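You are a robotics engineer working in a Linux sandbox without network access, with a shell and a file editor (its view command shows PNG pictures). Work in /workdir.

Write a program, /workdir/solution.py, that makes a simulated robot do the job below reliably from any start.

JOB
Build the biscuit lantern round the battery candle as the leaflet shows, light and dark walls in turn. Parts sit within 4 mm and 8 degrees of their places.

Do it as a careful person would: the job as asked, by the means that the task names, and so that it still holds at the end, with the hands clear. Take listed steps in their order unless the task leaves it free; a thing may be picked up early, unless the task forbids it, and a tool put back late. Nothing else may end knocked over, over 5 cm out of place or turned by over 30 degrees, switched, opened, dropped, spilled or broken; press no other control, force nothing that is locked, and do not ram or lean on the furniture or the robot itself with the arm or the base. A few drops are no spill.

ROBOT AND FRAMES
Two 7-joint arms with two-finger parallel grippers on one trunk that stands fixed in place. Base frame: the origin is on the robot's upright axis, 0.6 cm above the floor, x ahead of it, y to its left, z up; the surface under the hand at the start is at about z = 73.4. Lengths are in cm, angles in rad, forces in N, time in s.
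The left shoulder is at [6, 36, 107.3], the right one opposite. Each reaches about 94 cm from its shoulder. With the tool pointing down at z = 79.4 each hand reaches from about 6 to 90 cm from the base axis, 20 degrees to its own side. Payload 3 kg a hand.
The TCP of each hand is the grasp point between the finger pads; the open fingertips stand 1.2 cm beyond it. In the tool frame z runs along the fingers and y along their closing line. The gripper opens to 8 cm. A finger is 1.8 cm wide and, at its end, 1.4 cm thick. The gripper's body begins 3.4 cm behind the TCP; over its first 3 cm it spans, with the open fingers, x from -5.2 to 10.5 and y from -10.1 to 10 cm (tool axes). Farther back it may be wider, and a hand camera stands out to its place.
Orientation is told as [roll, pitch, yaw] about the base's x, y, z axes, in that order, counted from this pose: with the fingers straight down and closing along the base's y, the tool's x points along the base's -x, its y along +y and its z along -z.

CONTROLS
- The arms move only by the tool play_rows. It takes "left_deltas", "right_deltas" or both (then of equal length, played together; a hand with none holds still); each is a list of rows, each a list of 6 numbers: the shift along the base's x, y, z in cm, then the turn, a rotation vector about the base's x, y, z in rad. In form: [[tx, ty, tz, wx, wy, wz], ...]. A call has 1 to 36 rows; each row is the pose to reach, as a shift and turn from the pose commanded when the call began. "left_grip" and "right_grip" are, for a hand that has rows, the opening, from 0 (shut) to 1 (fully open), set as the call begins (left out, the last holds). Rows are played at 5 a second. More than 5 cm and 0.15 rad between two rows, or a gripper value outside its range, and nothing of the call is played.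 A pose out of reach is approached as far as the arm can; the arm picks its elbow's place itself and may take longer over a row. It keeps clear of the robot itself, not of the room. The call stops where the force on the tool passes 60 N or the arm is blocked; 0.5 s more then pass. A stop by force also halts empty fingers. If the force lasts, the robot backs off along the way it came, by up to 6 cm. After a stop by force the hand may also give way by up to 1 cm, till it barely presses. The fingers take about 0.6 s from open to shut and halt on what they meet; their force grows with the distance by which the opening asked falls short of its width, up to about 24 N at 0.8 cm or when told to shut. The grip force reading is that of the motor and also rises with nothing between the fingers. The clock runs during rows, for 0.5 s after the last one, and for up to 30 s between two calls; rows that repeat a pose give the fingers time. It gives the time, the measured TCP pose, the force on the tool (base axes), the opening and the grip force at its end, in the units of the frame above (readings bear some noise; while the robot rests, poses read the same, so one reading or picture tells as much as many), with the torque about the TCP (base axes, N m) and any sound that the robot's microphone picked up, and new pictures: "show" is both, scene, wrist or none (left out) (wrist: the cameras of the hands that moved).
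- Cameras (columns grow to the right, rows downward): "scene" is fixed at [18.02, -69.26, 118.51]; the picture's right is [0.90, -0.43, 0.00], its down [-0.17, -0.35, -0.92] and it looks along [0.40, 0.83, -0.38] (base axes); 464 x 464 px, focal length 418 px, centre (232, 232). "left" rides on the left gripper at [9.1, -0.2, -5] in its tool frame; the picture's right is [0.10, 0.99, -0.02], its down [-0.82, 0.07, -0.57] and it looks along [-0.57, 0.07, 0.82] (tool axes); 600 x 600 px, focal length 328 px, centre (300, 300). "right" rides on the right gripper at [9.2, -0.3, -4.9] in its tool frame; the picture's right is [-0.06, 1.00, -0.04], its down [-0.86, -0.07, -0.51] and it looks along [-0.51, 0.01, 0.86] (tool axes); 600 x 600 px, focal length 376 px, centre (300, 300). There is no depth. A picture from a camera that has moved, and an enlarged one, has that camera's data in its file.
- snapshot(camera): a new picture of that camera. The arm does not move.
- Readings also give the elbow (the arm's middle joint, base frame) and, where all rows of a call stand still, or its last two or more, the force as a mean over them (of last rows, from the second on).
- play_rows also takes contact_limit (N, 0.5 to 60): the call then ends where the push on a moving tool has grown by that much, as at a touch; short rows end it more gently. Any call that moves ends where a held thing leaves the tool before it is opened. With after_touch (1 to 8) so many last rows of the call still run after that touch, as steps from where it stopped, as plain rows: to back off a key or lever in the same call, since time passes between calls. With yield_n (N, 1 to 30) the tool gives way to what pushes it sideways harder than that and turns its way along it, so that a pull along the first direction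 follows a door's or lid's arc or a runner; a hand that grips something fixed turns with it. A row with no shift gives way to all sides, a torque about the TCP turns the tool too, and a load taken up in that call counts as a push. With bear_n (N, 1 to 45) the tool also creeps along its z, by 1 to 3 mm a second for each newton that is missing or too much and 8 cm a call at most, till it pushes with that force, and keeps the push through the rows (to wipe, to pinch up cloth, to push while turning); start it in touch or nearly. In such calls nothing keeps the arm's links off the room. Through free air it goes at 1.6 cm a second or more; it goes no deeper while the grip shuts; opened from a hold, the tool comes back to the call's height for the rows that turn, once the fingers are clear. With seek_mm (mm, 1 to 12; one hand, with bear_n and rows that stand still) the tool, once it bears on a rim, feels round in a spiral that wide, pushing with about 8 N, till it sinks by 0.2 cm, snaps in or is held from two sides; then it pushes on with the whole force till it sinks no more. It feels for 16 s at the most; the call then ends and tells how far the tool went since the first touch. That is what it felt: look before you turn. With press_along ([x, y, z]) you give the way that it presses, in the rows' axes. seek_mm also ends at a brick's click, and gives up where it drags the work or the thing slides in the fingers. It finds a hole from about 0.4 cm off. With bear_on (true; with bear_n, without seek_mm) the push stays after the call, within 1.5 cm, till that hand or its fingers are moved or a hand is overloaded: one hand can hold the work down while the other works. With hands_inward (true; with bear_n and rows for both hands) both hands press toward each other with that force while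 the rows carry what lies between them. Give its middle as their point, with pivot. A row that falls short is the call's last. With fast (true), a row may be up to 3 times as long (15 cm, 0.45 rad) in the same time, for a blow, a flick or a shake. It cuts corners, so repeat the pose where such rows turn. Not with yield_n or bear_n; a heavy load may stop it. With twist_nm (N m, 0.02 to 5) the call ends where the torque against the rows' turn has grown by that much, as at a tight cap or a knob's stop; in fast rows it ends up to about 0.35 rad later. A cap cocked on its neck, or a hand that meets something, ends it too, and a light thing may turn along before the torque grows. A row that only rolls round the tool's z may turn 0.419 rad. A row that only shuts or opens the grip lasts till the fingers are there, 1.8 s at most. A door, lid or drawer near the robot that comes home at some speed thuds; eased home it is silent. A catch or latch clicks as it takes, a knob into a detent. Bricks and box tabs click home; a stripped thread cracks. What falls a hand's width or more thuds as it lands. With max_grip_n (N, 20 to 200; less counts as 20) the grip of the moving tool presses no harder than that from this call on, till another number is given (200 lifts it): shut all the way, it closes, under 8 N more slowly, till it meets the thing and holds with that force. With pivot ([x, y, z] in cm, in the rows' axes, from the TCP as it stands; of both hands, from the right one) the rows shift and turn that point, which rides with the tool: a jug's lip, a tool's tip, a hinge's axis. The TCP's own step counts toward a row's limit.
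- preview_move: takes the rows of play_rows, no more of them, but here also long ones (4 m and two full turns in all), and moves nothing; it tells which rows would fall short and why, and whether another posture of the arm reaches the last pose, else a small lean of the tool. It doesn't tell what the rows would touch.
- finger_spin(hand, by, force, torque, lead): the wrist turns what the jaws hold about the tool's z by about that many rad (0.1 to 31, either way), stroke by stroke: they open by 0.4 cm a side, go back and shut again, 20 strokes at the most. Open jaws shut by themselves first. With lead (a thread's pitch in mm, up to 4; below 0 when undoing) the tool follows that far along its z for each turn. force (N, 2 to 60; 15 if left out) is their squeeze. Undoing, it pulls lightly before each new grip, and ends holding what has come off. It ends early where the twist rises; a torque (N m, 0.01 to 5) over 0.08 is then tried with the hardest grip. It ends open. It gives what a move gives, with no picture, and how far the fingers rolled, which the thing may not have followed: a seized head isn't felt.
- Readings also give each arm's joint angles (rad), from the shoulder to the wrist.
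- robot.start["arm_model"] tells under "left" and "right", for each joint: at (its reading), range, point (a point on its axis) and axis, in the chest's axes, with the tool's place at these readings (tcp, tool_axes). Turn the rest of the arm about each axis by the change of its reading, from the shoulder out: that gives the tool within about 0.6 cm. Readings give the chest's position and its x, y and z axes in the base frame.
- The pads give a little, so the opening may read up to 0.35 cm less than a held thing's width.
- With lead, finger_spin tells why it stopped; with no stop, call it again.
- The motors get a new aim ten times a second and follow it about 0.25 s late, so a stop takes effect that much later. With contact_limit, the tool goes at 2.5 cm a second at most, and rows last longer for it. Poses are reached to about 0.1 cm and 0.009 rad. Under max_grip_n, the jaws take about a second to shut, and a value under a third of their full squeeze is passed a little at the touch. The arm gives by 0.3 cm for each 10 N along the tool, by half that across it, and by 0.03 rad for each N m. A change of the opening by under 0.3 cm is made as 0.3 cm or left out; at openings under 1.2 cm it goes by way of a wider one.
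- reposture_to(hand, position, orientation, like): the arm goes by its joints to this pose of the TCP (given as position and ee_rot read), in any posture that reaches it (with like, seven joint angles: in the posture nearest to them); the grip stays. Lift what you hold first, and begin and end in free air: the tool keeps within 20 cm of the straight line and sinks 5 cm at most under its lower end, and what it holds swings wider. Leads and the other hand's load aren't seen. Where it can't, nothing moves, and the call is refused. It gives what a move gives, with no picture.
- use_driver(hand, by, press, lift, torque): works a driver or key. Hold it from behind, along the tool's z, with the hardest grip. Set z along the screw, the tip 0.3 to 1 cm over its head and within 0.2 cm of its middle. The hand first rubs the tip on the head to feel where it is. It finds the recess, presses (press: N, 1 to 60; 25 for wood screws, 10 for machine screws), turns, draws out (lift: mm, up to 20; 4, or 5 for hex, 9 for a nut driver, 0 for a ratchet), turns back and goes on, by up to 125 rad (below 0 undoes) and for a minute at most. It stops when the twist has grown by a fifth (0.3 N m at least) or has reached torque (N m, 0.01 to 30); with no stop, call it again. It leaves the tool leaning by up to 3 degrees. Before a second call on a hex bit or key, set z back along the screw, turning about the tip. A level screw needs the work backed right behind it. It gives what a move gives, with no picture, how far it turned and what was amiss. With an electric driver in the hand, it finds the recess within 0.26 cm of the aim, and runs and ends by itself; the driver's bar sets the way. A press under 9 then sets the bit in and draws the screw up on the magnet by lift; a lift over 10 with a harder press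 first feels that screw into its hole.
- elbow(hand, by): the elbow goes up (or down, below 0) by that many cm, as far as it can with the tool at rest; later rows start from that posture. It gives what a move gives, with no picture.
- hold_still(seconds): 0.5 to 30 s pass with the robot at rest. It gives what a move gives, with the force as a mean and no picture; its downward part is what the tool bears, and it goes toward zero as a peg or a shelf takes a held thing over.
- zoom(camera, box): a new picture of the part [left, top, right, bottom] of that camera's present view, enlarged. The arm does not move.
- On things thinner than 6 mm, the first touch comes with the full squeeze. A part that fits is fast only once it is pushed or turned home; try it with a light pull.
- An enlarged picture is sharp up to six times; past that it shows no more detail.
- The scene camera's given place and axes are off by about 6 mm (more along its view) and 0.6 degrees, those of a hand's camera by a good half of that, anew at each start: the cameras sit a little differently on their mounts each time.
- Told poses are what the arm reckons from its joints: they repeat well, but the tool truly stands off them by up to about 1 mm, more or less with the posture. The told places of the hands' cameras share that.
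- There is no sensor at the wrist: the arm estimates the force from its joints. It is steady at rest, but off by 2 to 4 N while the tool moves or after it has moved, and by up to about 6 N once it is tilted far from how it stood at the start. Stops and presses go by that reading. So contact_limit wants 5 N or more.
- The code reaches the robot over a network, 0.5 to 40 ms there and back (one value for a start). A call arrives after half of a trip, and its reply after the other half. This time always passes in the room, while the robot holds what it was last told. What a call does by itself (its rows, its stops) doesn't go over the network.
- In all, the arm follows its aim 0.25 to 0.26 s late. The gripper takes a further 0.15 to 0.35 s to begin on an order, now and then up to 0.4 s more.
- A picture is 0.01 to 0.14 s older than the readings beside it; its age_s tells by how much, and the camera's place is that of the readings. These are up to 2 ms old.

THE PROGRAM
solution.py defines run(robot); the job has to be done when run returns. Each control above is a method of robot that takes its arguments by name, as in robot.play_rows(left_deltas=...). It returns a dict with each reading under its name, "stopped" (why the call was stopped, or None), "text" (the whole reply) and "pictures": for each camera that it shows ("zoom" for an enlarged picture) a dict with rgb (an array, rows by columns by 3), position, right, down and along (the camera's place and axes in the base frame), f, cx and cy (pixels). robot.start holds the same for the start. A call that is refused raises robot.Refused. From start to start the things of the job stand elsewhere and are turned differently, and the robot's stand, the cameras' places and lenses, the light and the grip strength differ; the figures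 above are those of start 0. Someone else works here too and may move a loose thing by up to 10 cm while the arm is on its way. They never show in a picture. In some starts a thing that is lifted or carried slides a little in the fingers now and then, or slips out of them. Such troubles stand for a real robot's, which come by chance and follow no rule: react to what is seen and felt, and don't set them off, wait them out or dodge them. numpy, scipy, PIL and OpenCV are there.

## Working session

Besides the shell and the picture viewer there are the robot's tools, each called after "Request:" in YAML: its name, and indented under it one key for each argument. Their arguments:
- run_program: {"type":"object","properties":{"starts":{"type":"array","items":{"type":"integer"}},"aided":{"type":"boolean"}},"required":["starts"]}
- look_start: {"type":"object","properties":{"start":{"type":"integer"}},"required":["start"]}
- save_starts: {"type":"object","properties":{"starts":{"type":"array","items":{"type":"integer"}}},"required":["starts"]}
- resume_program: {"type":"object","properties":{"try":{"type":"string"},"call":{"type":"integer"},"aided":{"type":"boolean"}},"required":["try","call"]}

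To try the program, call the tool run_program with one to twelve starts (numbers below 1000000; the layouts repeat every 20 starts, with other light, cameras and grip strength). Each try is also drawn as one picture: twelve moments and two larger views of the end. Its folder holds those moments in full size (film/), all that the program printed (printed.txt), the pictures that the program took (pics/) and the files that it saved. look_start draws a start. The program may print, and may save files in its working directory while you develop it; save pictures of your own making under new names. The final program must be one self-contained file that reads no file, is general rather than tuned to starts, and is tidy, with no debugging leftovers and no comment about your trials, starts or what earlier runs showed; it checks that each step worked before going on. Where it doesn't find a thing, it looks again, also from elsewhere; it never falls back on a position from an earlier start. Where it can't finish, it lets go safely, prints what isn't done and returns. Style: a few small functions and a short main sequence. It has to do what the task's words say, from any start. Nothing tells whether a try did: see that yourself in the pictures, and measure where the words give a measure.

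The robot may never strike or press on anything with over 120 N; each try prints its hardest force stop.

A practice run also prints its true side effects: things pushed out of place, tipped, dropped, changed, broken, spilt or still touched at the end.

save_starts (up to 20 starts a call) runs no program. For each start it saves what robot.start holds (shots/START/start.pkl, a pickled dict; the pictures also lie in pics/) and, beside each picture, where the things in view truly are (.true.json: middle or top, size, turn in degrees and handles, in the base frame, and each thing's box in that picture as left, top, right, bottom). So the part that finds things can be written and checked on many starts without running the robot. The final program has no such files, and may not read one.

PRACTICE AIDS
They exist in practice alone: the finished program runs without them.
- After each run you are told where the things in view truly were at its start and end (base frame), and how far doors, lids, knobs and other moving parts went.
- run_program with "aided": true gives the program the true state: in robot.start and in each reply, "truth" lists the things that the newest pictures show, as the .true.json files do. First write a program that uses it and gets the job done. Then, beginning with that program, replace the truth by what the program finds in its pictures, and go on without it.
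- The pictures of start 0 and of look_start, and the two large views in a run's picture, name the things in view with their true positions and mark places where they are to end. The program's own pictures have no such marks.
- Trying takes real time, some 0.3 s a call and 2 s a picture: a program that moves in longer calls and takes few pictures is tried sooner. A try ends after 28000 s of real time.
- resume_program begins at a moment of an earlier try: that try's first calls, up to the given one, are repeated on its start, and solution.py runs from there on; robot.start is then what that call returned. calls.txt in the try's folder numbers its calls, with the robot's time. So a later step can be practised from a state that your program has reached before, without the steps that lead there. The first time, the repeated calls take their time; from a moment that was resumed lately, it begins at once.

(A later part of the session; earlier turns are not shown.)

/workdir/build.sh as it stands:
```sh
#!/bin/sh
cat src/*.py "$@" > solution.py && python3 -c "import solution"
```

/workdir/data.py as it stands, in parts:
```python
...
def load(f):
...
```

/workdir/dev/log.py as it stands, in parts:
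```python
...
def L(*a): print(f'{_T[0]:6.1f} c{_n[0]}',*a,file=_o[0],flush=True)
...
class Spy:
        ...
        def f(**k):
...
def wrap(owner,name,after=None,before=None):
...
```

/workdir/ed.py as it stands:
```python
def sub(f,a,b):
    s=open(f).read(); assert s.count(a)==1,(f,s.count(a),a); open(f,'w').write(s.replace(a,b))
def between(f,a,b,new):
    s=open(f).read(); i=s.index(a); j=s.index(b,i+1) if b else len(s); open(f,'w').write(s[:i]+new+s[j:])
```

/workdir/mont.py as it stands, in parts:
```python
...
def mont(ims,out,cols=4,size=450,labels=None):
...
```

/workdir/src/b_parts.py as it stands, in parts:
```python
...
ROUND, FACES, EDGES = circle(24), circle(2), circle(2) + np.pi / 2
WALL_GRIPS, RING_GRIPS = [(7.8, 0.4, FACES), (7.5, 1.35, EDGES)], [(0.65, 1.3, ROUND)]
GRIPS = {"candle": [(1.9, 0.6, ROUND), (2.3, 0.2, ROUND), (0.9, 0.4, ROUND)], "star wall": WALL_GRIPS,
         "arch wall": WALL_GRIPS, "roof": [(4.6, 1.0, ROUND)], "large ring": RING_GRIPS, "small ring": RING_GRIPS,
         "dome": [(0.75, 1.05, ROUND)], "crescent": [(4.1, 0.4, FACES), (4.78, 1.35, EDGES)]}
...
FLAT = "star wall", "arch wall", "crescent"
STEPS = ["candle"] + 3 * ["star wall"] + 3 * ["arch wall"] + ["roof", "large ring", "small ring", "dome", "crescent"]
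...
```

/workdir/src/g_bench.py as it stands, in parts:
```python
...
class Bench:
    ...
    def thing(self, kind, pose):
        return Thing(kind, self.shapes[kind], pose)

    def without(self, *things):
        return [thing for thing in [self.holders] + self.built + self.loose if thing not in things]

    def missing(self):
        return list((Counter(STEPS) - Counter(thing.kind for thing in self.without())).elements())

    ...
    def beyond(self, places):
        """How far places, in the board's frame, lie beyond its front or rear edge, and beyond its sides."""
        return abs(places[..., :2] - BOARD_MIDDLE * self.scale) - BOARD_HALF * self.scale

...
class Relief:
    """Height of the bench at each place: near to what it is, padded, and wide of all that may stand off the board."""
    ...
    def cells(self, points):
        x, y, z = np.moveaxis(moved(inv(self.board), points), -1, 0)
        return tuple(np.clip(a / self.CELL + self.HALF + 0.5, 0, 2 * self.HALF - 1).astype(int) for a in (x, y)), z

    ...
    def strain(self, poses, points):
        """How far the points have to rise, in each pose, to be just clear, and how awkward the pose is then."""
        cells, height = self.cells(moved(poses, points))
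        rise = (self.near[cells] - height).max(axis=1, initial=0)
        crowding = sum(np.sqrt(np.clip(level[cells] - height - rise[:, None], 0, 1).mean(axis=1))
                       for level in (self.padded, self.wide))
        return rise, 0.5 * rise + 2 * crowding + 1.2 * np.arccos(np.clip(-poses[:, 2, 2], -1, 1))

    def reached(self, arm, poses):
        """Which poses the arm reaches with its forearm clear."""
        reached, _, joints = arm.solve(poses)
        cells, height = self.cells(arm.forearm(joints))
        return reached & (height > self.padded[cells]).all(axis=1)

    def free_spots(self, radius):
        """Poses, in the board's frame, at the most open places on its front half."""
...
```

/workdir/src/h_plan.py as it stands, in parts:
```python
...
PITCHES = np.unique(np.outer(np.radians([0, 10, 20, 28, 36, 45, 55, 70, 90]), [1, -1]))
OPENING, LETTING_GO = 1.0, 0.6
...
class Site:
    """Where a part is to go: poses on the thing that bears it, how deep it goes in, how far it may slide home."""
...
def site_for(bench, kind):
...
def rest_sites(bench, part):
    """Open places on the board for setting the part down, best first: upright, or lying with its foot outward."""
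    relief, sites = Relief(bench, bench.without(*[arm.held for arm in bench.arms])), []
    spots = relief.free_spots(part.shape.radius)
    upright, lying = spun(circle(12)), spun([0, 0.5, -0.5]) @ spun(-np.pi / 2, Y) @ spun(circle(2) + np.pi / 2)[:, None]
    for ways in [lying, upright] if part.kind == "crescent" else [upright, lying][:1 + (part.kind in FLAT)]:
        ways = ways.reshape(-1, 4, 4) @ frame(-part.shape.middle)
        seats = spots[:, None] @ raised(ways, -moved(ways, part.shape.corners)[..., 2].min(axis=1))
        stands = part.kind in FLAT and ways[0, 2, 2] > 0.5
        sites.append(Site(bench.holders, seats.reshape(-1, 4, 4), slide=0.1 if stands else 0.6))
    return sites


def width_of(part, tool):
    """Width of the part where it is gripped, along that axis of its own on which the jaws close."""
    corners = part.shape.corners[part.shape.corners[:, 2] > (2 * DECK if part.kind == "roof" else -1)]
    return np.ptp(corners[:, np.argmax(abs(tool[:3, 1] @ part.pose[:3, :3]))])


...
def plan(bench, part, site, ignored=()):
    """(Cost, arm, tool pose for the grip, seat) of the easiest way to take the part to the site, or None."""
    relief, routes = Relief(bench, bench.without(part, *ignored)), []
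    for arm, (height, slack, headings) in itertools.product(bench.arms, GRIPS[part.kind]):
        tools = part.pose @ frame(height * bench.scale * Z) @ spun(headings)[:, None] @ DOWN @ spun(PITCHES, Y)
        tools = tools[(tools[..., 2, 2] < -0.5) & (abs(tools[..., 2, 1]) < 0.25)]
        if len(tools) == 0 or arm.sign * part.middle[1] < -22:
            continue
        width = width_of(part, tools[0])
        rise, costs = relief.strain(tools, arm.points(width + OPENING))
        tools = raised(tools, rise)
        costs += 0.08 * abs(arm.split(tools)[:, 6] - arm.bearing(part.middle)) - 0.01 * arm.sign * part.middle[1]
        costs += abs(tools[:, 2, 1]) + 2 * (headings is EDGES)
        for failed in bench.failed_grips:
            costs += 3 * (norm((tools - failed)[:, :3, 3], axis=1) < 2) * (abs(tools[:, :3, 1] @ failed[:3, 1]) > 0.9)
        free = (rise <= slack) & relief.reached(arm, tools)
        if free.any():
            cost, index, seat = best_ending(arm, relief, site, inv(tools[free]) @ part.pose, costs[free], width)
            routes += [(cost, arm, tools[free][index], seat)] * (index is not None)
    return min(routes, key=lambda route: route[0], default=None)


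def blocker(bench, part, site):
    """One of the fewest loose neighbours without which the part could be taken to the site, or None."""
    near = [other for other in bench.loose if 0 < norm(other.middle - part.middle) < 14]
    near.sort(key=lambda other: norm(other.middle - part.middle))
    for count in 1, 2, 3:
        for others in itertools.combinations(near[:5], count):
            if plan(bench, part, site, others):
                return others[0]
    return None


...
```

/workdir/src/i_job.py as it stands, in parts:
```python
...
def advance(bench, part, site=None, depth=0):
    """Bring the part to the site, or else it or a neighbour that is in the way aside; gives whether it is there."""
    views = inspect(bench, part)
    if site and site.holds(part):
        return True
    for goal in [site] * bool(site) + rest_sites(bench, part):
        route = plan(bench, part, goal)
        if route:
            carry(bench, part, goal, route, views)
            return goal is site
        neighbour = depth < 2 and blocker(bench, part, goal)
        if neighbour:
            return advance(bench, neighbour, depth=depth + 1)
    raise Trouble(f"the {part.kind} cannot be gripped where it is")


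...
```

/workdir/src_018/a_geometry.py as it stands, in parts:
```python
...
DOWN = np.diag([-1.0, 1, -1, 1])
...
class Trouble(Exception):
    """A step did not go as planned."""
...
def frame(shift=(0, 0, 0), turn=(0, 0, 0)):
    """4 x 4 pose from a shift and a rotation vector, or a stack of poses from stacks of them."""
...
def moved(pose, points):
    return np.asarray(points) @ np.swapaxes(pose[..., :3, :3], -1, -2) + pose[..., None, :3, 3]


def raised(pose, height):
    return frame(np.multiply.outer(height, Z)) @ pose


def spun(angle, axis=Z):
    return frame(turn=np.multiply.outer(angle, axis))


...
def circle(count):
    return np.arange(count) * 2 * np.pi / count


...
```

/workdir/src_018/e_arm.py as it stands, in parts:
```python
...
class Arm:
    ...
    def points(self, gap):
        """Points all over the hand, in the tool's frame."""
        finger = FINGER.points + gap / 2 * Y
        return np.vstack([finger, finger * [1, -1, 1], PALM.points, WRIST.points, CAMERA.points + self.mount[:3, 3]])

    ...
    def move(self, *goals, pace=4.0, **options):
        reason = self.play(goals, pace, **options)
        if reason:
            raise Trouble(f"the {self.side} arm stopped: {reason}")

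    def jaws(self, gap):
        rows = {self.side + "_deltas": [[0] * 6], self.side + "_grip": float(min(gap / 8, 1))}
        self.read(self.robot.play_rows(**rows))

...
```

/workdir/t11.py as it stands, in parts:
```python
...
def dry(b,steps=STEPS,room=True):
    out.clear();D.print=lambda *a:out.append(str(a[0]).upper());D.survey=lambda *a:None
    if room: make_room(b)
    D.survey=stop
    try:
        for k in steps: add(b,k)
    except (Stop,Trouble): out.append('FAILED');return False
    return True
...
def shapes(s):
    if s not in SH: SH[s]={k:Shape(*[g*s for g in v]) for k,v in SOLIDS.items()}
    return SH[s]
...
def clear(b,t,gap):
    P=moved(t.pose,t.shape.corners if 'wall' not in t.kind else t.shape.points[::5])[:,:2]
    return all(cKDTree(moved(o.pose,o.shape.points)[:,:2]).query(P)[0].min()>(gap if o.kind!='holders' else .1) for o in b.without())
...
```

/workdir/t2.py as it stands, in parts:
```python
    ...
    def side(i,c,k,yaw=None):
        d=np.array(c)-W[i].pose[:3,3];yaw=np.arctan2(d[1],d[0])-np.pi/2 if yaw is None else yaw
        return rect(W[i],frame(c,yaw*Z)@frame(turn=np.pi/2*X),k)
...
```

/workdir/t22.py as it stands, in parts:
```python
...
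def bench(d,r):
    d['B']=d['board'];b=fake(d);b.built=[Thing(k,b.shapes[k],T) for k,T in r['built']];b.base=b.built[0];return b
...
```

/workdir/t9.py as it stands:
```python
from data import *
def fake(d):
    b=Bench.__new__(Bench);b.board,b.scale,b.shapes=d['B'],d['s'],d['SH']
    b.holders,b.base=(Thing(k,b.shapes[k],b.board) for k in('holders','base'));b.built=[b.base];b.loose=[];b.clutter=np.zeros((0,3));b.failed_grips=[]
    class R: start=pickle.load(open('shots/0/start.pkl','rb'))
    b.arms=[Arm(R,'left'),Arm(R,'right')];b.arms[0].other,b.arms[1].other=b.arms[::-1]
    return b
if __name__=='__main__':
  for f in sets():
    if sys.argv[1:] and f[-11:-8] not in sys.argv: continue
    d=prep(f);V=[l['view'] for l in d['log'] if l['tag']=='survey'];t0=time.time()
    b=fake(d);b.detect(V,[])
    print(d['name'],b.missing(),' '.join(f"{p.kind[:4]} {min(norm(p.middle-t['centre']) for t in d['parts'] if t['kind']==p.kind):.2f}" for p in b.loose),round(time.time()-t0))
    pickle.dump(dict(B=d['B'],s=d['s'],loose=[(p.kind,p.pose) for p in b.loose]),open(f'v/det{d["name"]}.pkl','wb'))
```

```bash
cd /workdir; export OMP_NUM_THREADS=1; cat > t35.py <<'E'
from t11 import *
import t11
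t11.ALL=True
files=sorted(glob.glob('v/det1??.pkl'))
for seed in range(int(sys.argv[2]),int(sys.argv[3])):
    g=np.random.default_rng(seed);f=files[seed%len(files)]
    d=pickle.load(open(f,'rb'));d['SH']=shapes(d['s']);b=fake(d);b.loose=[b.thing(k,T) for k,T in d['loose']]
    k={'wall':g.integers(1,7),'crescent':11,'dome':10,'candle':0,'roof':7}[sys.argv[1]]
    if b.missing(): continue
    for kind in STEPS[:k]:
        p=min((p for p in b.loose if p.kind==kind),key=lambda p:g.random());s=site_for(b,kind);p.pose=s.bearer.pose@s.seats[0];b.loose.remove(p);b.built.append(p)
    p=next(p for p in b.loose if p.kind==STEPS[k]);b.loose.remove(p);T0=p.pose
    for i in range(500):
        T=frame([*g.normal(0,1+i/40,2),0])@T0@spun(g.normal(0,.4) if p.kind in FLAT else g.uniform(0,7))@spun(g.choice([-1,1])*(np.pi/2 if k!=7 else .2),X)
        p.pose=raised(T,b.board[2,3]-moved(T,p.shape.corners)[:,2].min())
        if clear(b,p,.1) and b.beyond(moved(inv(b.board),[p.middle])[0]).max()<0: break
    b.loose.append(p);w=moved(inv(b.board),[p.middle])[0,:2].round(),round(np.degrees(np.arctan2(-p.pose[1,2],-p.pose[0,2])))
    dry(b,[STEPS[k]],False);print(seed,f[5:8],k,*w,*out,flush=True)
E
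(timeout 500 python3 t35.py wall 0 24 > v/o1.txt 2>&1 &) ; timeout 300 python3 t35.py crescent 0 18;timeout 100 python3 t35.py dome 0 6;timeout 100 python3 t35.py candle 0 6; cat v/o1.txt
```

```text
0 100 11 [-16. -29.] 108 cr:r45/45E$5.8
1 101 11 [-16. -25.] -93 ASIDE(cr:l0/0E$3.0L) cr:r45/45E$4.7
2 102 11 [-17. -30.] 6 ASIDE(cr:r0/0E$3.0L) cr:l45/45E$4.9
3 103 11 [-16. -23.] -13 cr:r54/36E$4.6
4 104 11 [-14. -19.] -105 ASIDE(cr:r1/0E$2.7L) ASIDE(cr:r0/0E$2.3L) ASIDE(cr:r0/0E$2.4L) ASIDE(cr:r0/0E$2.3L) ASIDE(cr:r0/0E$2.4L) ASIDE(cr:r0/0E$2.3L) ASIDE(cr:r0/0E$2.4L) ASIDE(cr:r0/0E$2.3L) ASIDE(cr:r0/0E$2.4L) ASIDE(cr:r0/0E$2.3L) ASIDE(cr:r0/0E$2.4L) ASIDE(cr:r0/0E$2.3L) FAILED
5 105 11 [-14. -30.] 133 cr:r45/45E$5.7
6 106 11 [-12. -28.] 159 cr:r45/45E$5.3
7 107 11 [-16. -22.] -125 TROUBLE: THE CRESCENT CANNOT BE GRIPPED WHERE IT IS FAILED
8 108 11 [-18. -24.] 10 cr:l54/36E$5.2
10 110 11 [-11. -23.] 175 cr:r45/45E$4.8
11 111 11 [-12. -21.] -100 cr:r45/45E$4.5
12 113 11 [-18. -29.] 64 cr:r45/45E$5.4
13 114 11 [-13. -29.] 170 cr:r54/36E$5.8
14 115 11 [-17. -25.] -98 TROUBLE: THE CRESCENT CANNOT BE GRIPPED WHERE IT IS FAILED
15 116 11 [-14. -22.] -164 ASIDE(cr:r0/0E$3.0L) cr:l54/36E$4.7
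16 117 11 [-10. -24.] -164 cr:r45/45E$4.3
17 118 11 [-15. -22.] -117 cr:r45/45E$4.4
0 100 10 [13. -4.] -103 TROUBLE: THE DOME CANNOT BE GRIPPED WHERE IT IS FAILED
1 101 10 [-17.  -3.] -162 TROUBLE: THE DOME CANNOT BE GRIPPED WHERE IT IS FAILED
2 102 10 [-18.  18.] 84 do:l45/45$2.5
3 103 10 [-16. -11.] 34 do:l36/55$3.3
4 104 10 [-16.  11.] -31 do:r54/36$2.9
5 105 10 [-18.  23.] 112 do:l44/45$2.4
0 100 0 [-12. -17.] 95 TROUBLE: THE CANDLE CANNOT BE GRIPPED WHERE IT IS FAILED
1 101 0 [ 12. -12.] 114 TROUBLE: THE CANDLE CANNOT BE GRIPPED WHERE IT IS FAILED
2 102 0 [-14.   1.] -57 TROUBLE: THE CANDLE CANNOT BE GRIPPED WHERE IT IS FAILED
3 103 0 [-19.  21.] 149 TROUBLE: THE CANDLE CANNOT BE GRIPPED WHERE IT IS FAILED
4 104 0 [-6. 13.] 119 TROUBLE: THE CANDLE CANNOT BE GRIPPED WHERE IT IS FAILED
5 105 0 [-18.  -4.] -177 ca:r25/36
0 100 6 [-9. 11.] 24 ASIDE(ar:l45/45E$4.8) ar:r0/0
1 101 3 [ 1. 31.] -44 ASIDE(st:l35/55E$5.6) st:l0/0
2 102 6 [ 9. 31.] -179 ASIDE(ar:l0/0E$3.4L) ASIDE(ar:l54/36E$4.6) ar:r0/0
3 103 5 [-16.  20.] -22 ar:l0/0
4 104 5 [10. 19.] 172 ar:l0/0
5 105 5 [-8. 28.] -17 ar:l0/0
6 106 3 [-8. 11.] 16 ASIDE(ar:l0/0) TROUBLE: THE STAR WALL CANNOT BE GRIPPED WHERE IT IS FAILED
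7 107 6 [-15.  23.] 19 ASIDE(ar:l20/20E$3.7L) ASIDE(ar:r0/0E$2.9L) ASIDE(ar:r54/36E$4.9) ar:l0/0
8 108 5 [-13.  30.] -26 ar:l0/0
10 110 5 [-15.  13.] 13 ar:l0/0
11 111 1 [12. 28.] -144 st:l0/0
12 113 4 [-2. 30.] -24 ar:l0/0
13 114 6 [-15.  19.] 45 ASIDE(ar:l54/36E$4.4) ar:r0/0
14 115 1 [11. 17.] -170 st:l0/0
15 116 6 [11. 25.] -173 TROUBLE: THE ARCH WALL CANNOT BE GRIPPED WHERE IT IS FAILED
16 117 4 [-15.  22.] -37 ar:l0/0
17 118 5 [-17.  26.] -33 ar:l0/0
18 100 6 [-7. 11.] 31 TROUBLE: THE ARCH WALL CANNOT BE GRIPPED WHERE IT IS FAILED
19 101 4 [-16.  23.] -1 ar:l0/0
20 102 6 [-1. 29.] -45 ASIDE(ar:l45/45E$5.9) ar:l0/0
21 103 2 [-16.  28.] -7 st:l0/0
22 104 5 [-3. 10.] 5 ar:l0/0
23 105 1 [-17.  21.] 7 st:l0/0
```

```bash
cd /workdir; export OMP_NUM_THREADS=1; python3 - <<'E'
from ed import *
f='src/b_parts.py'
sub(f,"WALL_GRIPS, RING_GRIPS = [(7.8, 0.4, FACES), (7.5, 1.35, EDGES)], [(0.65, 1.3, ROUND)]",
"WALL_GRIPS = [(7.8, 0.4, FACES)] + [(height, 1.35, EDGES) for height in (7.5, 6, 4.4, 2.8, 1.3)]\nRING_GRIPS = [(0.65, 1.3, ROUND)]")
f='src/h_plan.py'
sub(f,"""        tools = tools[(tools[..., 2, 2] < -0.5) & (abs(tools[..., 2, 1]) < 0.25)]
""","""        roomy = moved(inv(tools) @ part.pose, part.shape.corners)[..., 2].min(axis=-1) > -2.7
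        tools = tools[roomy & (tools[..., 2, 2] < -0.5) & (abs(tools[..., 2, 1]) < 0.25)]
""")
sub(f,"""[lying, upright] if part.kind == "crescent" else [upright, lying][:1 + (part.kind in FLAT)]:""","""[lying, upright] if part.kind == "crescent" else [upright, lying]:""")
sub(f,"def blocker(",'''def plan_ahead(bench, part, site, later):
    """As plan, but to a seat from which the part can be taken on to one of the later sites, if there are any."""
    site = copy.copy(site)
    while len(site.seats) and (route := plan(bench, part, site)):
        parked = bench.thing(part.kind, site.bearer.pose @ route[3])
        if not later or any(plan(bench, parked, onward, [part]) for onward in later):
            return route
        site.seats = site.seats[norm(site.seats - route[3], axis=(1, 2)) > 0.72]
    return None


def blocker(''')
f='src/i_job.py'
sub(f,"""    for goal in [site] * bool(site) + rest_sites(bench, part):
        route = plan(bench, part, goal)
""","""    goals = [site] * bool(site) + rest_sites(bench, part)
    for index, goal in enumerate(goals):
        route = plan_ahead(bench, part, goal, goals[:index])
""")
sub(f,"neighbour = depth < 2 and blocker(bench, part, goal)","neighbour = depth < 2 and not plan(bench, part, goal) and blocker(bench, part, goal)")
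sub('t35.py',"dry(b,[STEPS[k]],False)","dry(b,[x for x in STEPS[k:] if x==STEPS[k]],False)")
E
(timeout 550 python3 t35.py wall 0 24 > v/o1.txt 2>&1 &) ; timeout 300 python3 t35.py crescent 4 8;timeout 100 python3 t35.py dome 0 2;timeout 100 python3 t35.py candle 0 5; sleep 100; cat v/o1.txt
```

```text
4 104 11 [-14. -19.] -105 ASIDE(cr:r1/0E$2.8L) cr:l54/36E$4.6
5 105 11 [-14. -30.] 133 cr:r45/45E$5.7
6 106 11 [-12. -28.] 159 cr:r45/45E$5.3
7 107 11 [-16. -22.] -125 TROUBLE: THE CRESCENT CANNOT BE GRIPPED WHERE IT IS FAILED
0 100 10 [13. -4.] -103 TROUBLE: THE DOME CANNOT BE GRIPPED WHERE IT IS FAILED
1 101 10 [-17.  -3.] -162 ASIDE(do:l1/0L) do:l45/45$2.8
0 100 0 [-12. -17.] 95 TROUBLE: THE CANDLE CANNOT BE GRIPPED WHERE IT IS FAILED
1 101 0 [ 12. -12.] 114 TROUBLE: THE CANDLE CANNOT BE GRIPPED WHERE IT IS FAILED
2 102 0 [-14.   1.] -57 ASIDE(ca:l1/0L) ca:l54/36$2.4
3 103 0 [-19.  21.] 149 ASIDE(st:l0/0) ASIDE(ca:l14/15L) ca:l54/36$2.4
4 104 0 [-6. 13.] 119 TROUBLE: THE CANDLE CANNOT BE GRIPPED WHERE IT IS FAILED
0 100 6 [-9. 11.] 24 ASIDE(ar:l45/45E$4.8) ar:r0/0
1 101 3 [ 1. 31.] -44 ASIDE(st:l45/45E$5.6) st:l0/0
2 102 6 [ 9. 31.] -179 ASIDE(ar:l0/0E$3.4L) ASIDE(ar:l54/36E$4.6) ar:r0/0
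3 103 5 [-16.  20.] -22 ar:l0/0 TROUBLE: THE ARCH WALL CANNOT BE GRIPPED WHERE IT IS FAILED
4 104 5 [10. 19.] 172 ar:l0/0 TROUBLE: THE ARCH WALL CANNOT BE GRIPPED WHERE IT IS FAILED
5 105 5 [-8. 28.] -17 ar:l0/0 TROUBLE: THE ARCH WALL CANNOT BE GRIPPED WHERE IT IS FAILED
6 106 3 [-8. 11.] 16 ASIDE(ar:l0/0) TROUBLE: THE STAR WALL CANNOT BE GRIPPED WHERE IT IS FAILED
7 107 6 [-15.  23.] 19 ASIDE(ar:l0/0E$2.5L) ASIDE(ar:r45/45E$4.8) ar:l0/0
8 108 5 [-13.  30.] -26 ar:l0/0 ASIDE(ar:l54/36E$5.5) ar:l0/0
10 110 5 [-15.  13.] 13 ar:l0/0 ASIDE(ar:l54/36E$4.6) ar:r0/0
11 111 1 [12. 28.] -144 st:l0/0 st:l0/0 TROUBLE: THE STAR WALL CANNOT BE GRIPPED WHERE IT IS FAILED
12 113 4 [-2. 30.] -24 ar:l0/0 ar:l0/0 TROUBLE: THE ARCH WALL CANNOT BE GRIPPED WHERE IT IS FAILED
13 114 6 [-15.  19.] 45 ASIDE(ar:l54/36E$4.4) ar:r0/0
14 115 1 [11. 17.] -170 st:l0/0 st:l0/0 TROUBLE: THE STAR WALL CANNOT BE GRIPPED WHERE IT IS FAILED
15 116 6 [11. 25.] -173 TROUBLE: THE ARCH WALL CANNOT BE GRIPPED WHERE IT IS FAILED
16 117 4 [-15.  22.] -37 ar:l0/0 ar:l10/10 ASIDE(ar:r35/55E$5.2) ar:r10/10
17 118 5 [-17.  26.] -33 ar:l0/0 TROUBLE: THE ARCH WALL CANNOT BE GRIPPED WHERE IT IS FAILED
18 100 6 [-7. 11.] 31 TROUBLE: THE ARCH WALL CANNOT BE GRIPPED WHERE IT IS FAILED
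19 101 4 [-16.  23.] -1 ar:l0/0 ar:l0/0 ASIDE(ar:l0/0E$2.4L) ASIDE(ar:l35/55E$4.6) ar:l0/0
20 102 6 [-1. 29.] -45 ASIDE(ar:l45/45E$5.9) ar:l0/0
21 103 2 [-16.  28.] -7 st:l0/0 ASIDE(st:l0/0E$2.7L) st:r35/55E$4.9
22 104 5 [-3. 10.] 5 ar:l0/0 TROUBLE: THE ARCH WALL CANNOT BE GRIPPED WHERE IT IS FAILED
23 105 1 [-17.  21.] 7 st:l0/0 st:l0/0 ASIDE(do:l1/0) TROUBLE: THE STAR WALL CANNOT BE GRIPPED WHERE IT IS FAILED
```

```bash
cd /workdir; export OMP_NUM_THREADS=1; sed -e 's/^for seed in range.*/ims=[]\nfor seed in map(int,sys.argv[2:]):/' -e '/dry(b/d' t35.py > t36.py; cat >> t36.py <<'E'
    rel=Relief(b,b.without(p));o=[]
    for arm in b.arms:
      for h,slack,hd in GRIPS[p.kind]:
        tools=p.pose@frame(h*b.scale*Z)@spun(hd)[:,None]@DOWN@spun(PITCHES,Y)
        roomy = moved(inv(tools) @ p.pose, p.shape.corners)[..., 2].min(axis=-1) > -2.7
        tools=tools[roomy&(tools[...,2,2]<-.5)&(abs(tools[...,2,1])<.25)]
        if len(tools):
            rise,c=rel.strain(tools,arm.points(width_of(p,tools[0])+OPENING));re=rel.reached(arm,raised(tools,rise))
            o.append(f"{arm.side[0]}{h}:{rise.min():.1f},{re.sum()},{((rise<slack)&re).sum()}")
    print(seed,w,*o,[bool(plan(b,p,s)) for s in rest_sites(b,p)])
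    im=cv2.cvtColor(np.clip(rel.near*40+80,0,255).astype(np.uint8),8);c,_=rel.cells(moved(p.pose,p.shape.points));im[c]=(0,0,255)
    ims.append(np.ascontiguousarray(im[430:170:-1,500:240:-1]))
mont(ims,'v/a.jpg',5,300,sys.argv[2:])
E
python3 t36.py wall 3 4 5 6 11 12 14 15 17 22
```

```text
3 (array([-16.,  20.]), -22) l7.5:1.0,1,1 l6:1.0,1,1 l4.4:1.0,0,0 l2.8:1.0,2,2 l1.3:1.0,2,2 r7.5:1.0,4,4 r6:1.0,4,4 r4.4:1.0,4,4 r2.8:1.0,4,4 r1.3:1.0,2,2 [False, True]
4 (array([10., 19.]), 172) l7.5:1.0,2,2 l6:1.0,2,2 l4.4:1.0,2,2 l2.8:1.0,2,2 l1.3:1.0,4,2 r7.5:1.0,0,0 r6:1.0,0,0 r4.4:1.0,0,0 r2.8:1.0,0,0 r1.3:1.0,0,0 [False, True]
5 (array([-8., 28.]), -17) l7.5:2.3,4,0 l6:2.4,4,0 l4.4:2.4,4,0 l2.8:1.0,4,4 l1.3:1.0,2,2 r7.5:2.3,0,0 r6:2.4,0,0 r4.4:2.4,0,0 r2.8:1.0,0,0 r1.3:1.0,0,0 [False, True]
6 (array([-8., 11.]), 16) l7.5:9.4,7,0 l6:8.7,7,0 l4.4:6.3,5,0 l2.8:6.4,4,0 l1.3:6.5,4,0 r7.5:9.4,8,0 r6:8.7,8,0 r4.4:6.3,6,0 r2.8:6.4,4,0 r1.3:6.5,4,0 [False, False]
11 (array([12., 28.]), -144) l7.5:0.0,0,0 l6:0.7,0,0 l4.4:1.0,0,0 l2.8:1.0,2,2 l1.3:1.0,2,1 r7.5:0.0,0,0 r6:0.7,0,0 r4.4:1.0,0,0 r2.8:1.0,0,0 r1.3:1.0,0,0 [False, True]
12 (array([-2., 30.]), -24) l7.5:3.6,6,0 l6:1.0,6,1 l4.4:2.5,2,0 l2.8:2.5,2,0 l1.3:2.5,1,0 r7.5:3.6,0,0 r6:1.0,0,0 r4.4:2.5,0,0 r2.8:2.5,0,0 r1.3:2.5,0,0 [False, False]
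14 (array([11., 17.]), -170) l7.5:1.0,0,0 l6:1.0,0,0 l4.4:1.0,2,2 l2.8:1.2,2,0 l1.3:5.1,2,0 r7.5:1.0,0,0 r6:1.0,0,0 r4.4:1.0,0,0 r2.8:1.2,0,0 r1.3:5.1,0,0 [False, False]
15 (array([11., 25.]), -173) l7.5:1.0,0,0 l6:1.0,0,0 l4.4:1.0,2,2 l2.8:1.0,2,2 l1.3:1.0,2,2 r7.5:1.0,0,0 r6:1.0,0,0 r4.4:1.0,0,0 r2.8:1.0,0,0 r1.3:1.0,0,0 [False, True]
17 (array([-17.,  26.]), -33) l7.5:1.0,4,2 l6:1.0,5,2 l4.4:1.0,2,2 l2.8:1.0,2,2 l1.3:1.0,1,1 r7.5:1.0,0,0 r6:1.0,0,0 r4.4:1.0,0,0 r2.8:1.0,0,0 r1.3:1.0,0,0 [False, True]
22 (array([-3., 10.]), 5) l7.5:2.5,7,0 l6:6.3,7,0 l4.4:6.3,5,0 l2.8:6.1,4,0 l1.3:6.3,4,0 r7.5:2.5,8,0 r6:6.3,8,0 r4.4:6.3,6,0 r2.8:6.1,4,0 r1.3:6.3,4,0 [False, False]
```

View /workdir/v/a.jpg

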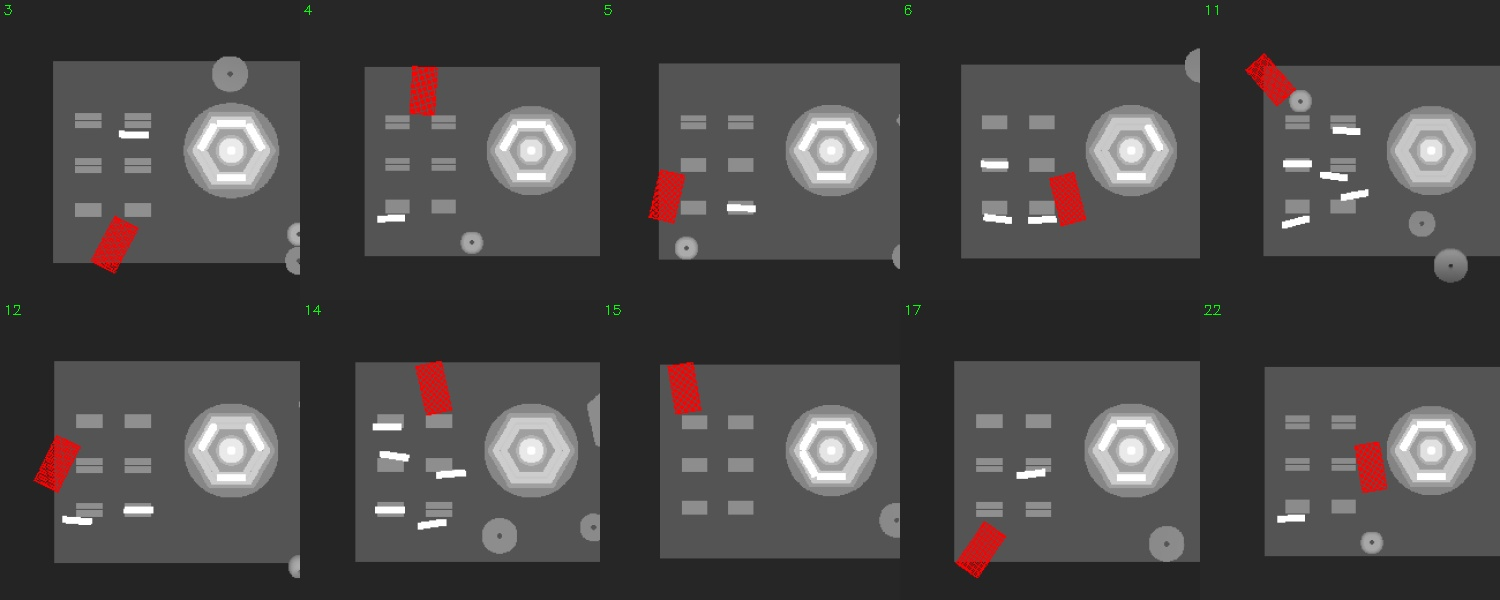

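```bash
cd /workdir; export OMP_NUM_THREADS=1; python3 - <<'E'
from ed import *
f='src/h_plan.py'
between(f,"def rest_sites(","def width_of(",'''def rest_sites(bench, part):
    """Open places on the board for setting the part down, upright or lying, the better way first."""
    relief, sites = Relief(bench, bench.without(*[arm.held for arm in bench.arms])), []
    spots, headings = relief.free_spots(part.shape.radius), spun(circle(12))
    lying = headings @ spun(np.copysign(np.pi / 2, part.pose[2, 1]), X)
    if part.kind not in FLAT:
        lying = headings @ spun(np.pi / 2, X) @ spun(np.arctan2(*part.pose[2, :2]))
    for ways in [lying, headings] if part.kind == "crescent" else [headings, lying]:
        slide = 0.1 if part.kind in FLAT and ways is headings else 0.6
        ways = ways @ frame(-part.shape.middle)
        seats = spots[:, None] @ raised(ways, -moved(ways, part.shape.corners)[..., 2].min(axis=1))
        sites.append(Site(bench.holders, seats.reshape(-1, 4, 4), slide=slide))
    return sites


''')
E
(for s in 3 4 5 11; do timeout 550 python3 t35.py wall $s $((s+1)); done > v/o1.txt 2>&1 &) ; time (for s in 12 15 17 23; do timeout 550 python3 t35.py wall $s $((s+1)); done); timeout 100 python3 t35.py candle 0 5;  cat v/o1.txt
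```

```text
12 113 4 [-2. 30.] -24 ar:l0/0 ar:l0/0 ASIDE(ar:l20/20E$4.5L) ASIDE(ar:r45/45E$4.7) ar:l0/0
15 116 6 [11. 25.] -173 TROUBLE: THE ARCH WALL CANNOT BE GRIPPED WHERE IT IS FAILED
17 118 5 [-17.  26.] -33 ar:l0/0 ASIDE(ar:l0/0E$2.7L) ASIDE(ar:r45/45E$4.9) ar:l0/0
23 105 1 [-17.  21.] 7 st:l0/0 st:l0/0 ASIDE(do:l1/0) ASIDE(st:l0/0E$2.3L) ASIDE(do:r0/0) ASIDE(st:r45/45E$4.6) st:r0/0
0 100 0 [-12. -17.] 95 ASIDE(ca:l14/14L) ca:r54/36$2.9
1 101 0 [ 12. -12.] 114 TROUBLE: THE CANDLE CANNOT BE GRIPPED WHERE IT IS FAILED
2 102 0 [-14.   1.] -57 ASIDE(ca:l1/0L) ca:l54/36$2.4
3 103 0 [-19.  21.] 149 ASIDE(st:l0/0) ASIDE(ca:l14/14L) ca:l54/36$2.5
4 104 0 [-6. 13.] 119 TROUBLE: THE CANDLE CANNOT BE GRIPPED WHERE IT IS FAILED
3 103 5 [-16.  20.] -22 ar:l0/0 ASIDE(ar:l0/0E$2.5L) ASIDE(ar:l35/55E$4.8) ar:l0/0
4 104 5 [10. 19.] 172 ar:l0/0 ASIDE(ar:l0/0E$2.5L) ASIDE(ar:r0/0E$2.8L) ASIDE(ar:r54/36E$4.7) ar:r0/0
5 105 5 [-8. 28.] -17 ar:l0/0 ASIDE(ar:l0/0E$3.0L) ASIDE(ar:l45/45E$5.1) ar:l0/0
11 111 1 [12. 28.] -144 st:l0/0 st:l0/0 ASIDE(st:l0/0E$3.1L) ASIDE(st:r45/45E$4.7) st:r0/0
real	0m33.256s
user	0m30.816s
sys	0m1.811s
```

```bash
cd /workdir; export OMP_NUM_THREADS=1; python3 - <<'E'
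from ed import *
f='src/h_plan.py'
between(f,"    lying = headings @ spun(np.copysign","    for ways in [lying",'''    lying = headings @ spun(np.pi / 2, X) @ spun(np.arctan2(part.pose[2, 0] * (part.kind not in FLAT), part.pose[2, 1]))
''')
E
grep -B2 -H "left the tool" runs/0{09,15,16}_start*/log.txt | grep -v TEXT | grep -v feel| cut -c6-190 | head -40
```

```text
009_start207/log.txt- 351.5 c212   play left {'contact_limit': 12} miss [-0.02 0.03 -0.02 | -0.0 0.1 -0.0] gap 1.55 F [-0.4 -0.2  0.2] 
009_start207/log.txt- 352.6 c213   play left {} miss [-0.03 0.02 -0.02 | -0.0 0.1 -0.0] gap 0.53 F [-0.4 -0.2  0.1] 
009_start207/log.txt: 355.8 c216   play left {} miss [7.26 -14.30 0.09 | -1.3 0.1 -30.5] gap 0.0 F [0.9 0.1 0.1] stopped in row 4 (left hand): the held thing left the tool; the commande
009_start207/log.txt: 355.8 c216 TROUBLE the left arm stopped: stopped in row 4 (left hand): the held thing left the tool; the commanded pose is now the measured one

016_start204/log.txt- 618.8 c448 PINCH 1.29 1.25 4.4 True 19s
016_start204/log.txt: 619.3 c449   play right {} miss [-0.05 -0.01 2.05 | -0.1 -0.0 0.1] gap 1.25 4.0 F [-0.1  0.8 -1.5] stopped in row 1 (right hand): the held thing left the tool; the
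016_start204/log.txt: 619.3 c449 TROUBLE the right arm stopped: stopped in row 1 (right hand): the held thing left the tool; the commanded pose is now the measured one

016_start204/log.txt- 709.8 c508 PINCH 1.29 1.25 3.9 True 19s
016_start204/log.txt: 710.3 c509   play right {} miss [-0.09 -0.03 2.01 | 0.0 0.1 -0.1] gap 1.25 4.0 F [-0.3  1.4 -1.4] stopped in row 1 (right hand): the held thing left the tool; the 
016_start204/log.txt: 710.3 c509 TROUBLE the right arm stopped: stopped in row 1 (right hand): the held thing left the tool; the commanded pose is now the measured one

016_start206/log.txt- 687.1 c534 PINCH 1.33 1.27 1.9 True 19s
016_start206/log.txt: 687.7 c535   play right {} miss [-0.06 0.01 2.08 | -0.1 0.1 0.1] gap 1.27 2.7 F [ 3.1 -1.7 -0.4] stopped in row 1 (right hand): the held thing left the tool; the c
016_start206/log.txt: 687.7 c535 TROUBLE the right arm stopped: stopped in row 1 (right hand): the held thing left the tool; the commanded pose is now the measured one

016_start208/log.txt- 592.1 c391 PINCH 1.36 1.32 4.2 True 13s
016_start208/log.txt: 592.9 c392   play left {} miss [0.37 0.04 2.15 | 0.2 0.2 0.1] gap 1.32 3.8 F [-0.5  0.5 -1.4] stopped in row 1 (left hand): the held thing left the tool; the comma
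016_start208/log.txt: 592.9 c392 TROUBLE the left arm stopped: stopped in row 1 (left hand): the held thing left the tool; the commanded pose is now the measured one

016_start217/log.txt- 896.0 c594 PINCH 1.39 1.36 3.3 True 20s
016_start217/log.txt: 896.6 c595   play right {} miss [0.02 -0.02 2.09 | -0.1 -0.2 0.0] gap 1.36 3.3 F [-0.4  1.2 -1.1] stopped in row 1 (right hand): the held thing left the tool; the 
016_start217/log.txt: 896.6 c595 TROUBLE the right arm stopped: stopped in row 1 (right hand): the held thing left the tool; the commanded pose is now the measured one

016_start217/log.txt- 987.1 c651 PINCH 1.39 1.36 3.5 True 20s
016_start217/log.txt: 987.6 c652   play right {} miss [0.07 0.03 2.12 | 0.2 -0.0 0.1] gap 1.36 2.8 F [ 0.2  2.2 -0.5] stopped in row 1 (right hand): the held thing left the tool; the co
016_start217/log.txt: 987.6 c652 TROUBLE the right arm stopped: stopped in row 1 (right hand): the held thing left the tool; the commanded pose is now the measured one

016_start217/log.txt-1081.8 c710 PINCH 1.39 1.36 2.6 True 20s
016_start217/log.txt:1082.3 c711   play right {} miss [-0.01 0.03 2.22 | 0.2 -0.2 0.1] gap 1.36 2.7 F [-0.6  1.1 -0.8] stopped in row 1 (right hand): the held thing left the tool; the c
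016_start217/log.txt:1082.3 c711 TROUBLE the right arm stopped: stopped in row 1 (right hand): the held thing left the tool; the commanded pose is now the measured one

016_start217/log.txt-1163.7 c761 PINCH 1.39 1.36 3.0 True 13s
016_start217/log.txt:1164.3 c762   play right {} miss [0.02 -0.03 2.21 | 0.0 0.1 0.1] gap 1.36 2.7 F [-1.   1.1  0. ] stopped in row 1 (right hand): the held thing left the tool; the co
016_start217/log.txt:1164.3 c762 TROUBLE the right arm stopped: stopped in row 1 (right hand): the held thing left the tool; the commanded pose is now the measured one

016_start217/log.txt-1249.9 c813 PINCH 1.39 1.36 2.8 True 14s
016_start217/log.txt:1250.5 c814   play right {} miss [0.01 -0.02 2.10 | -0.0 0.2 0.1] gap 1.36 2.6 F [-0.6  1.9 -1.2] stopped in row 1 (right hand): the held thing left the tool; the c
016_start217/log.txt:1250.5 c814 TROUBLE the right arm stopped: stopped in row 1 (right hand): the held thing left the tool; the commanded pose is now the measured one
```

```bash
cd /workdir; cat > dev/inject.py <<'E'
_DROPS={(66.4,0.3):2,(63.5,11.2):7,(71.8,4.7):12,(73.6,2.0):8}
def _drop(r,b,bench,arm,part,tool,views):
    for xy,n in list(_DROPS.items()):
        if norm(bench.board[:2,3]-xy)<.7 and len(bench.built)==n:
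            del _DROPS[xy];L('INJECT DROP',part.kind)
            arm.move(raised(tool,4.5)@spun(.12,X),pace=1);arm.jaws(arm.gap+.5);arm.jaws(arm.gap-.6)
            raise Trouble('injected')
wrap(G,'pick',_drop)
E
./build.sh dev/log.py dev/inject.py
```

```text
(no output)
```

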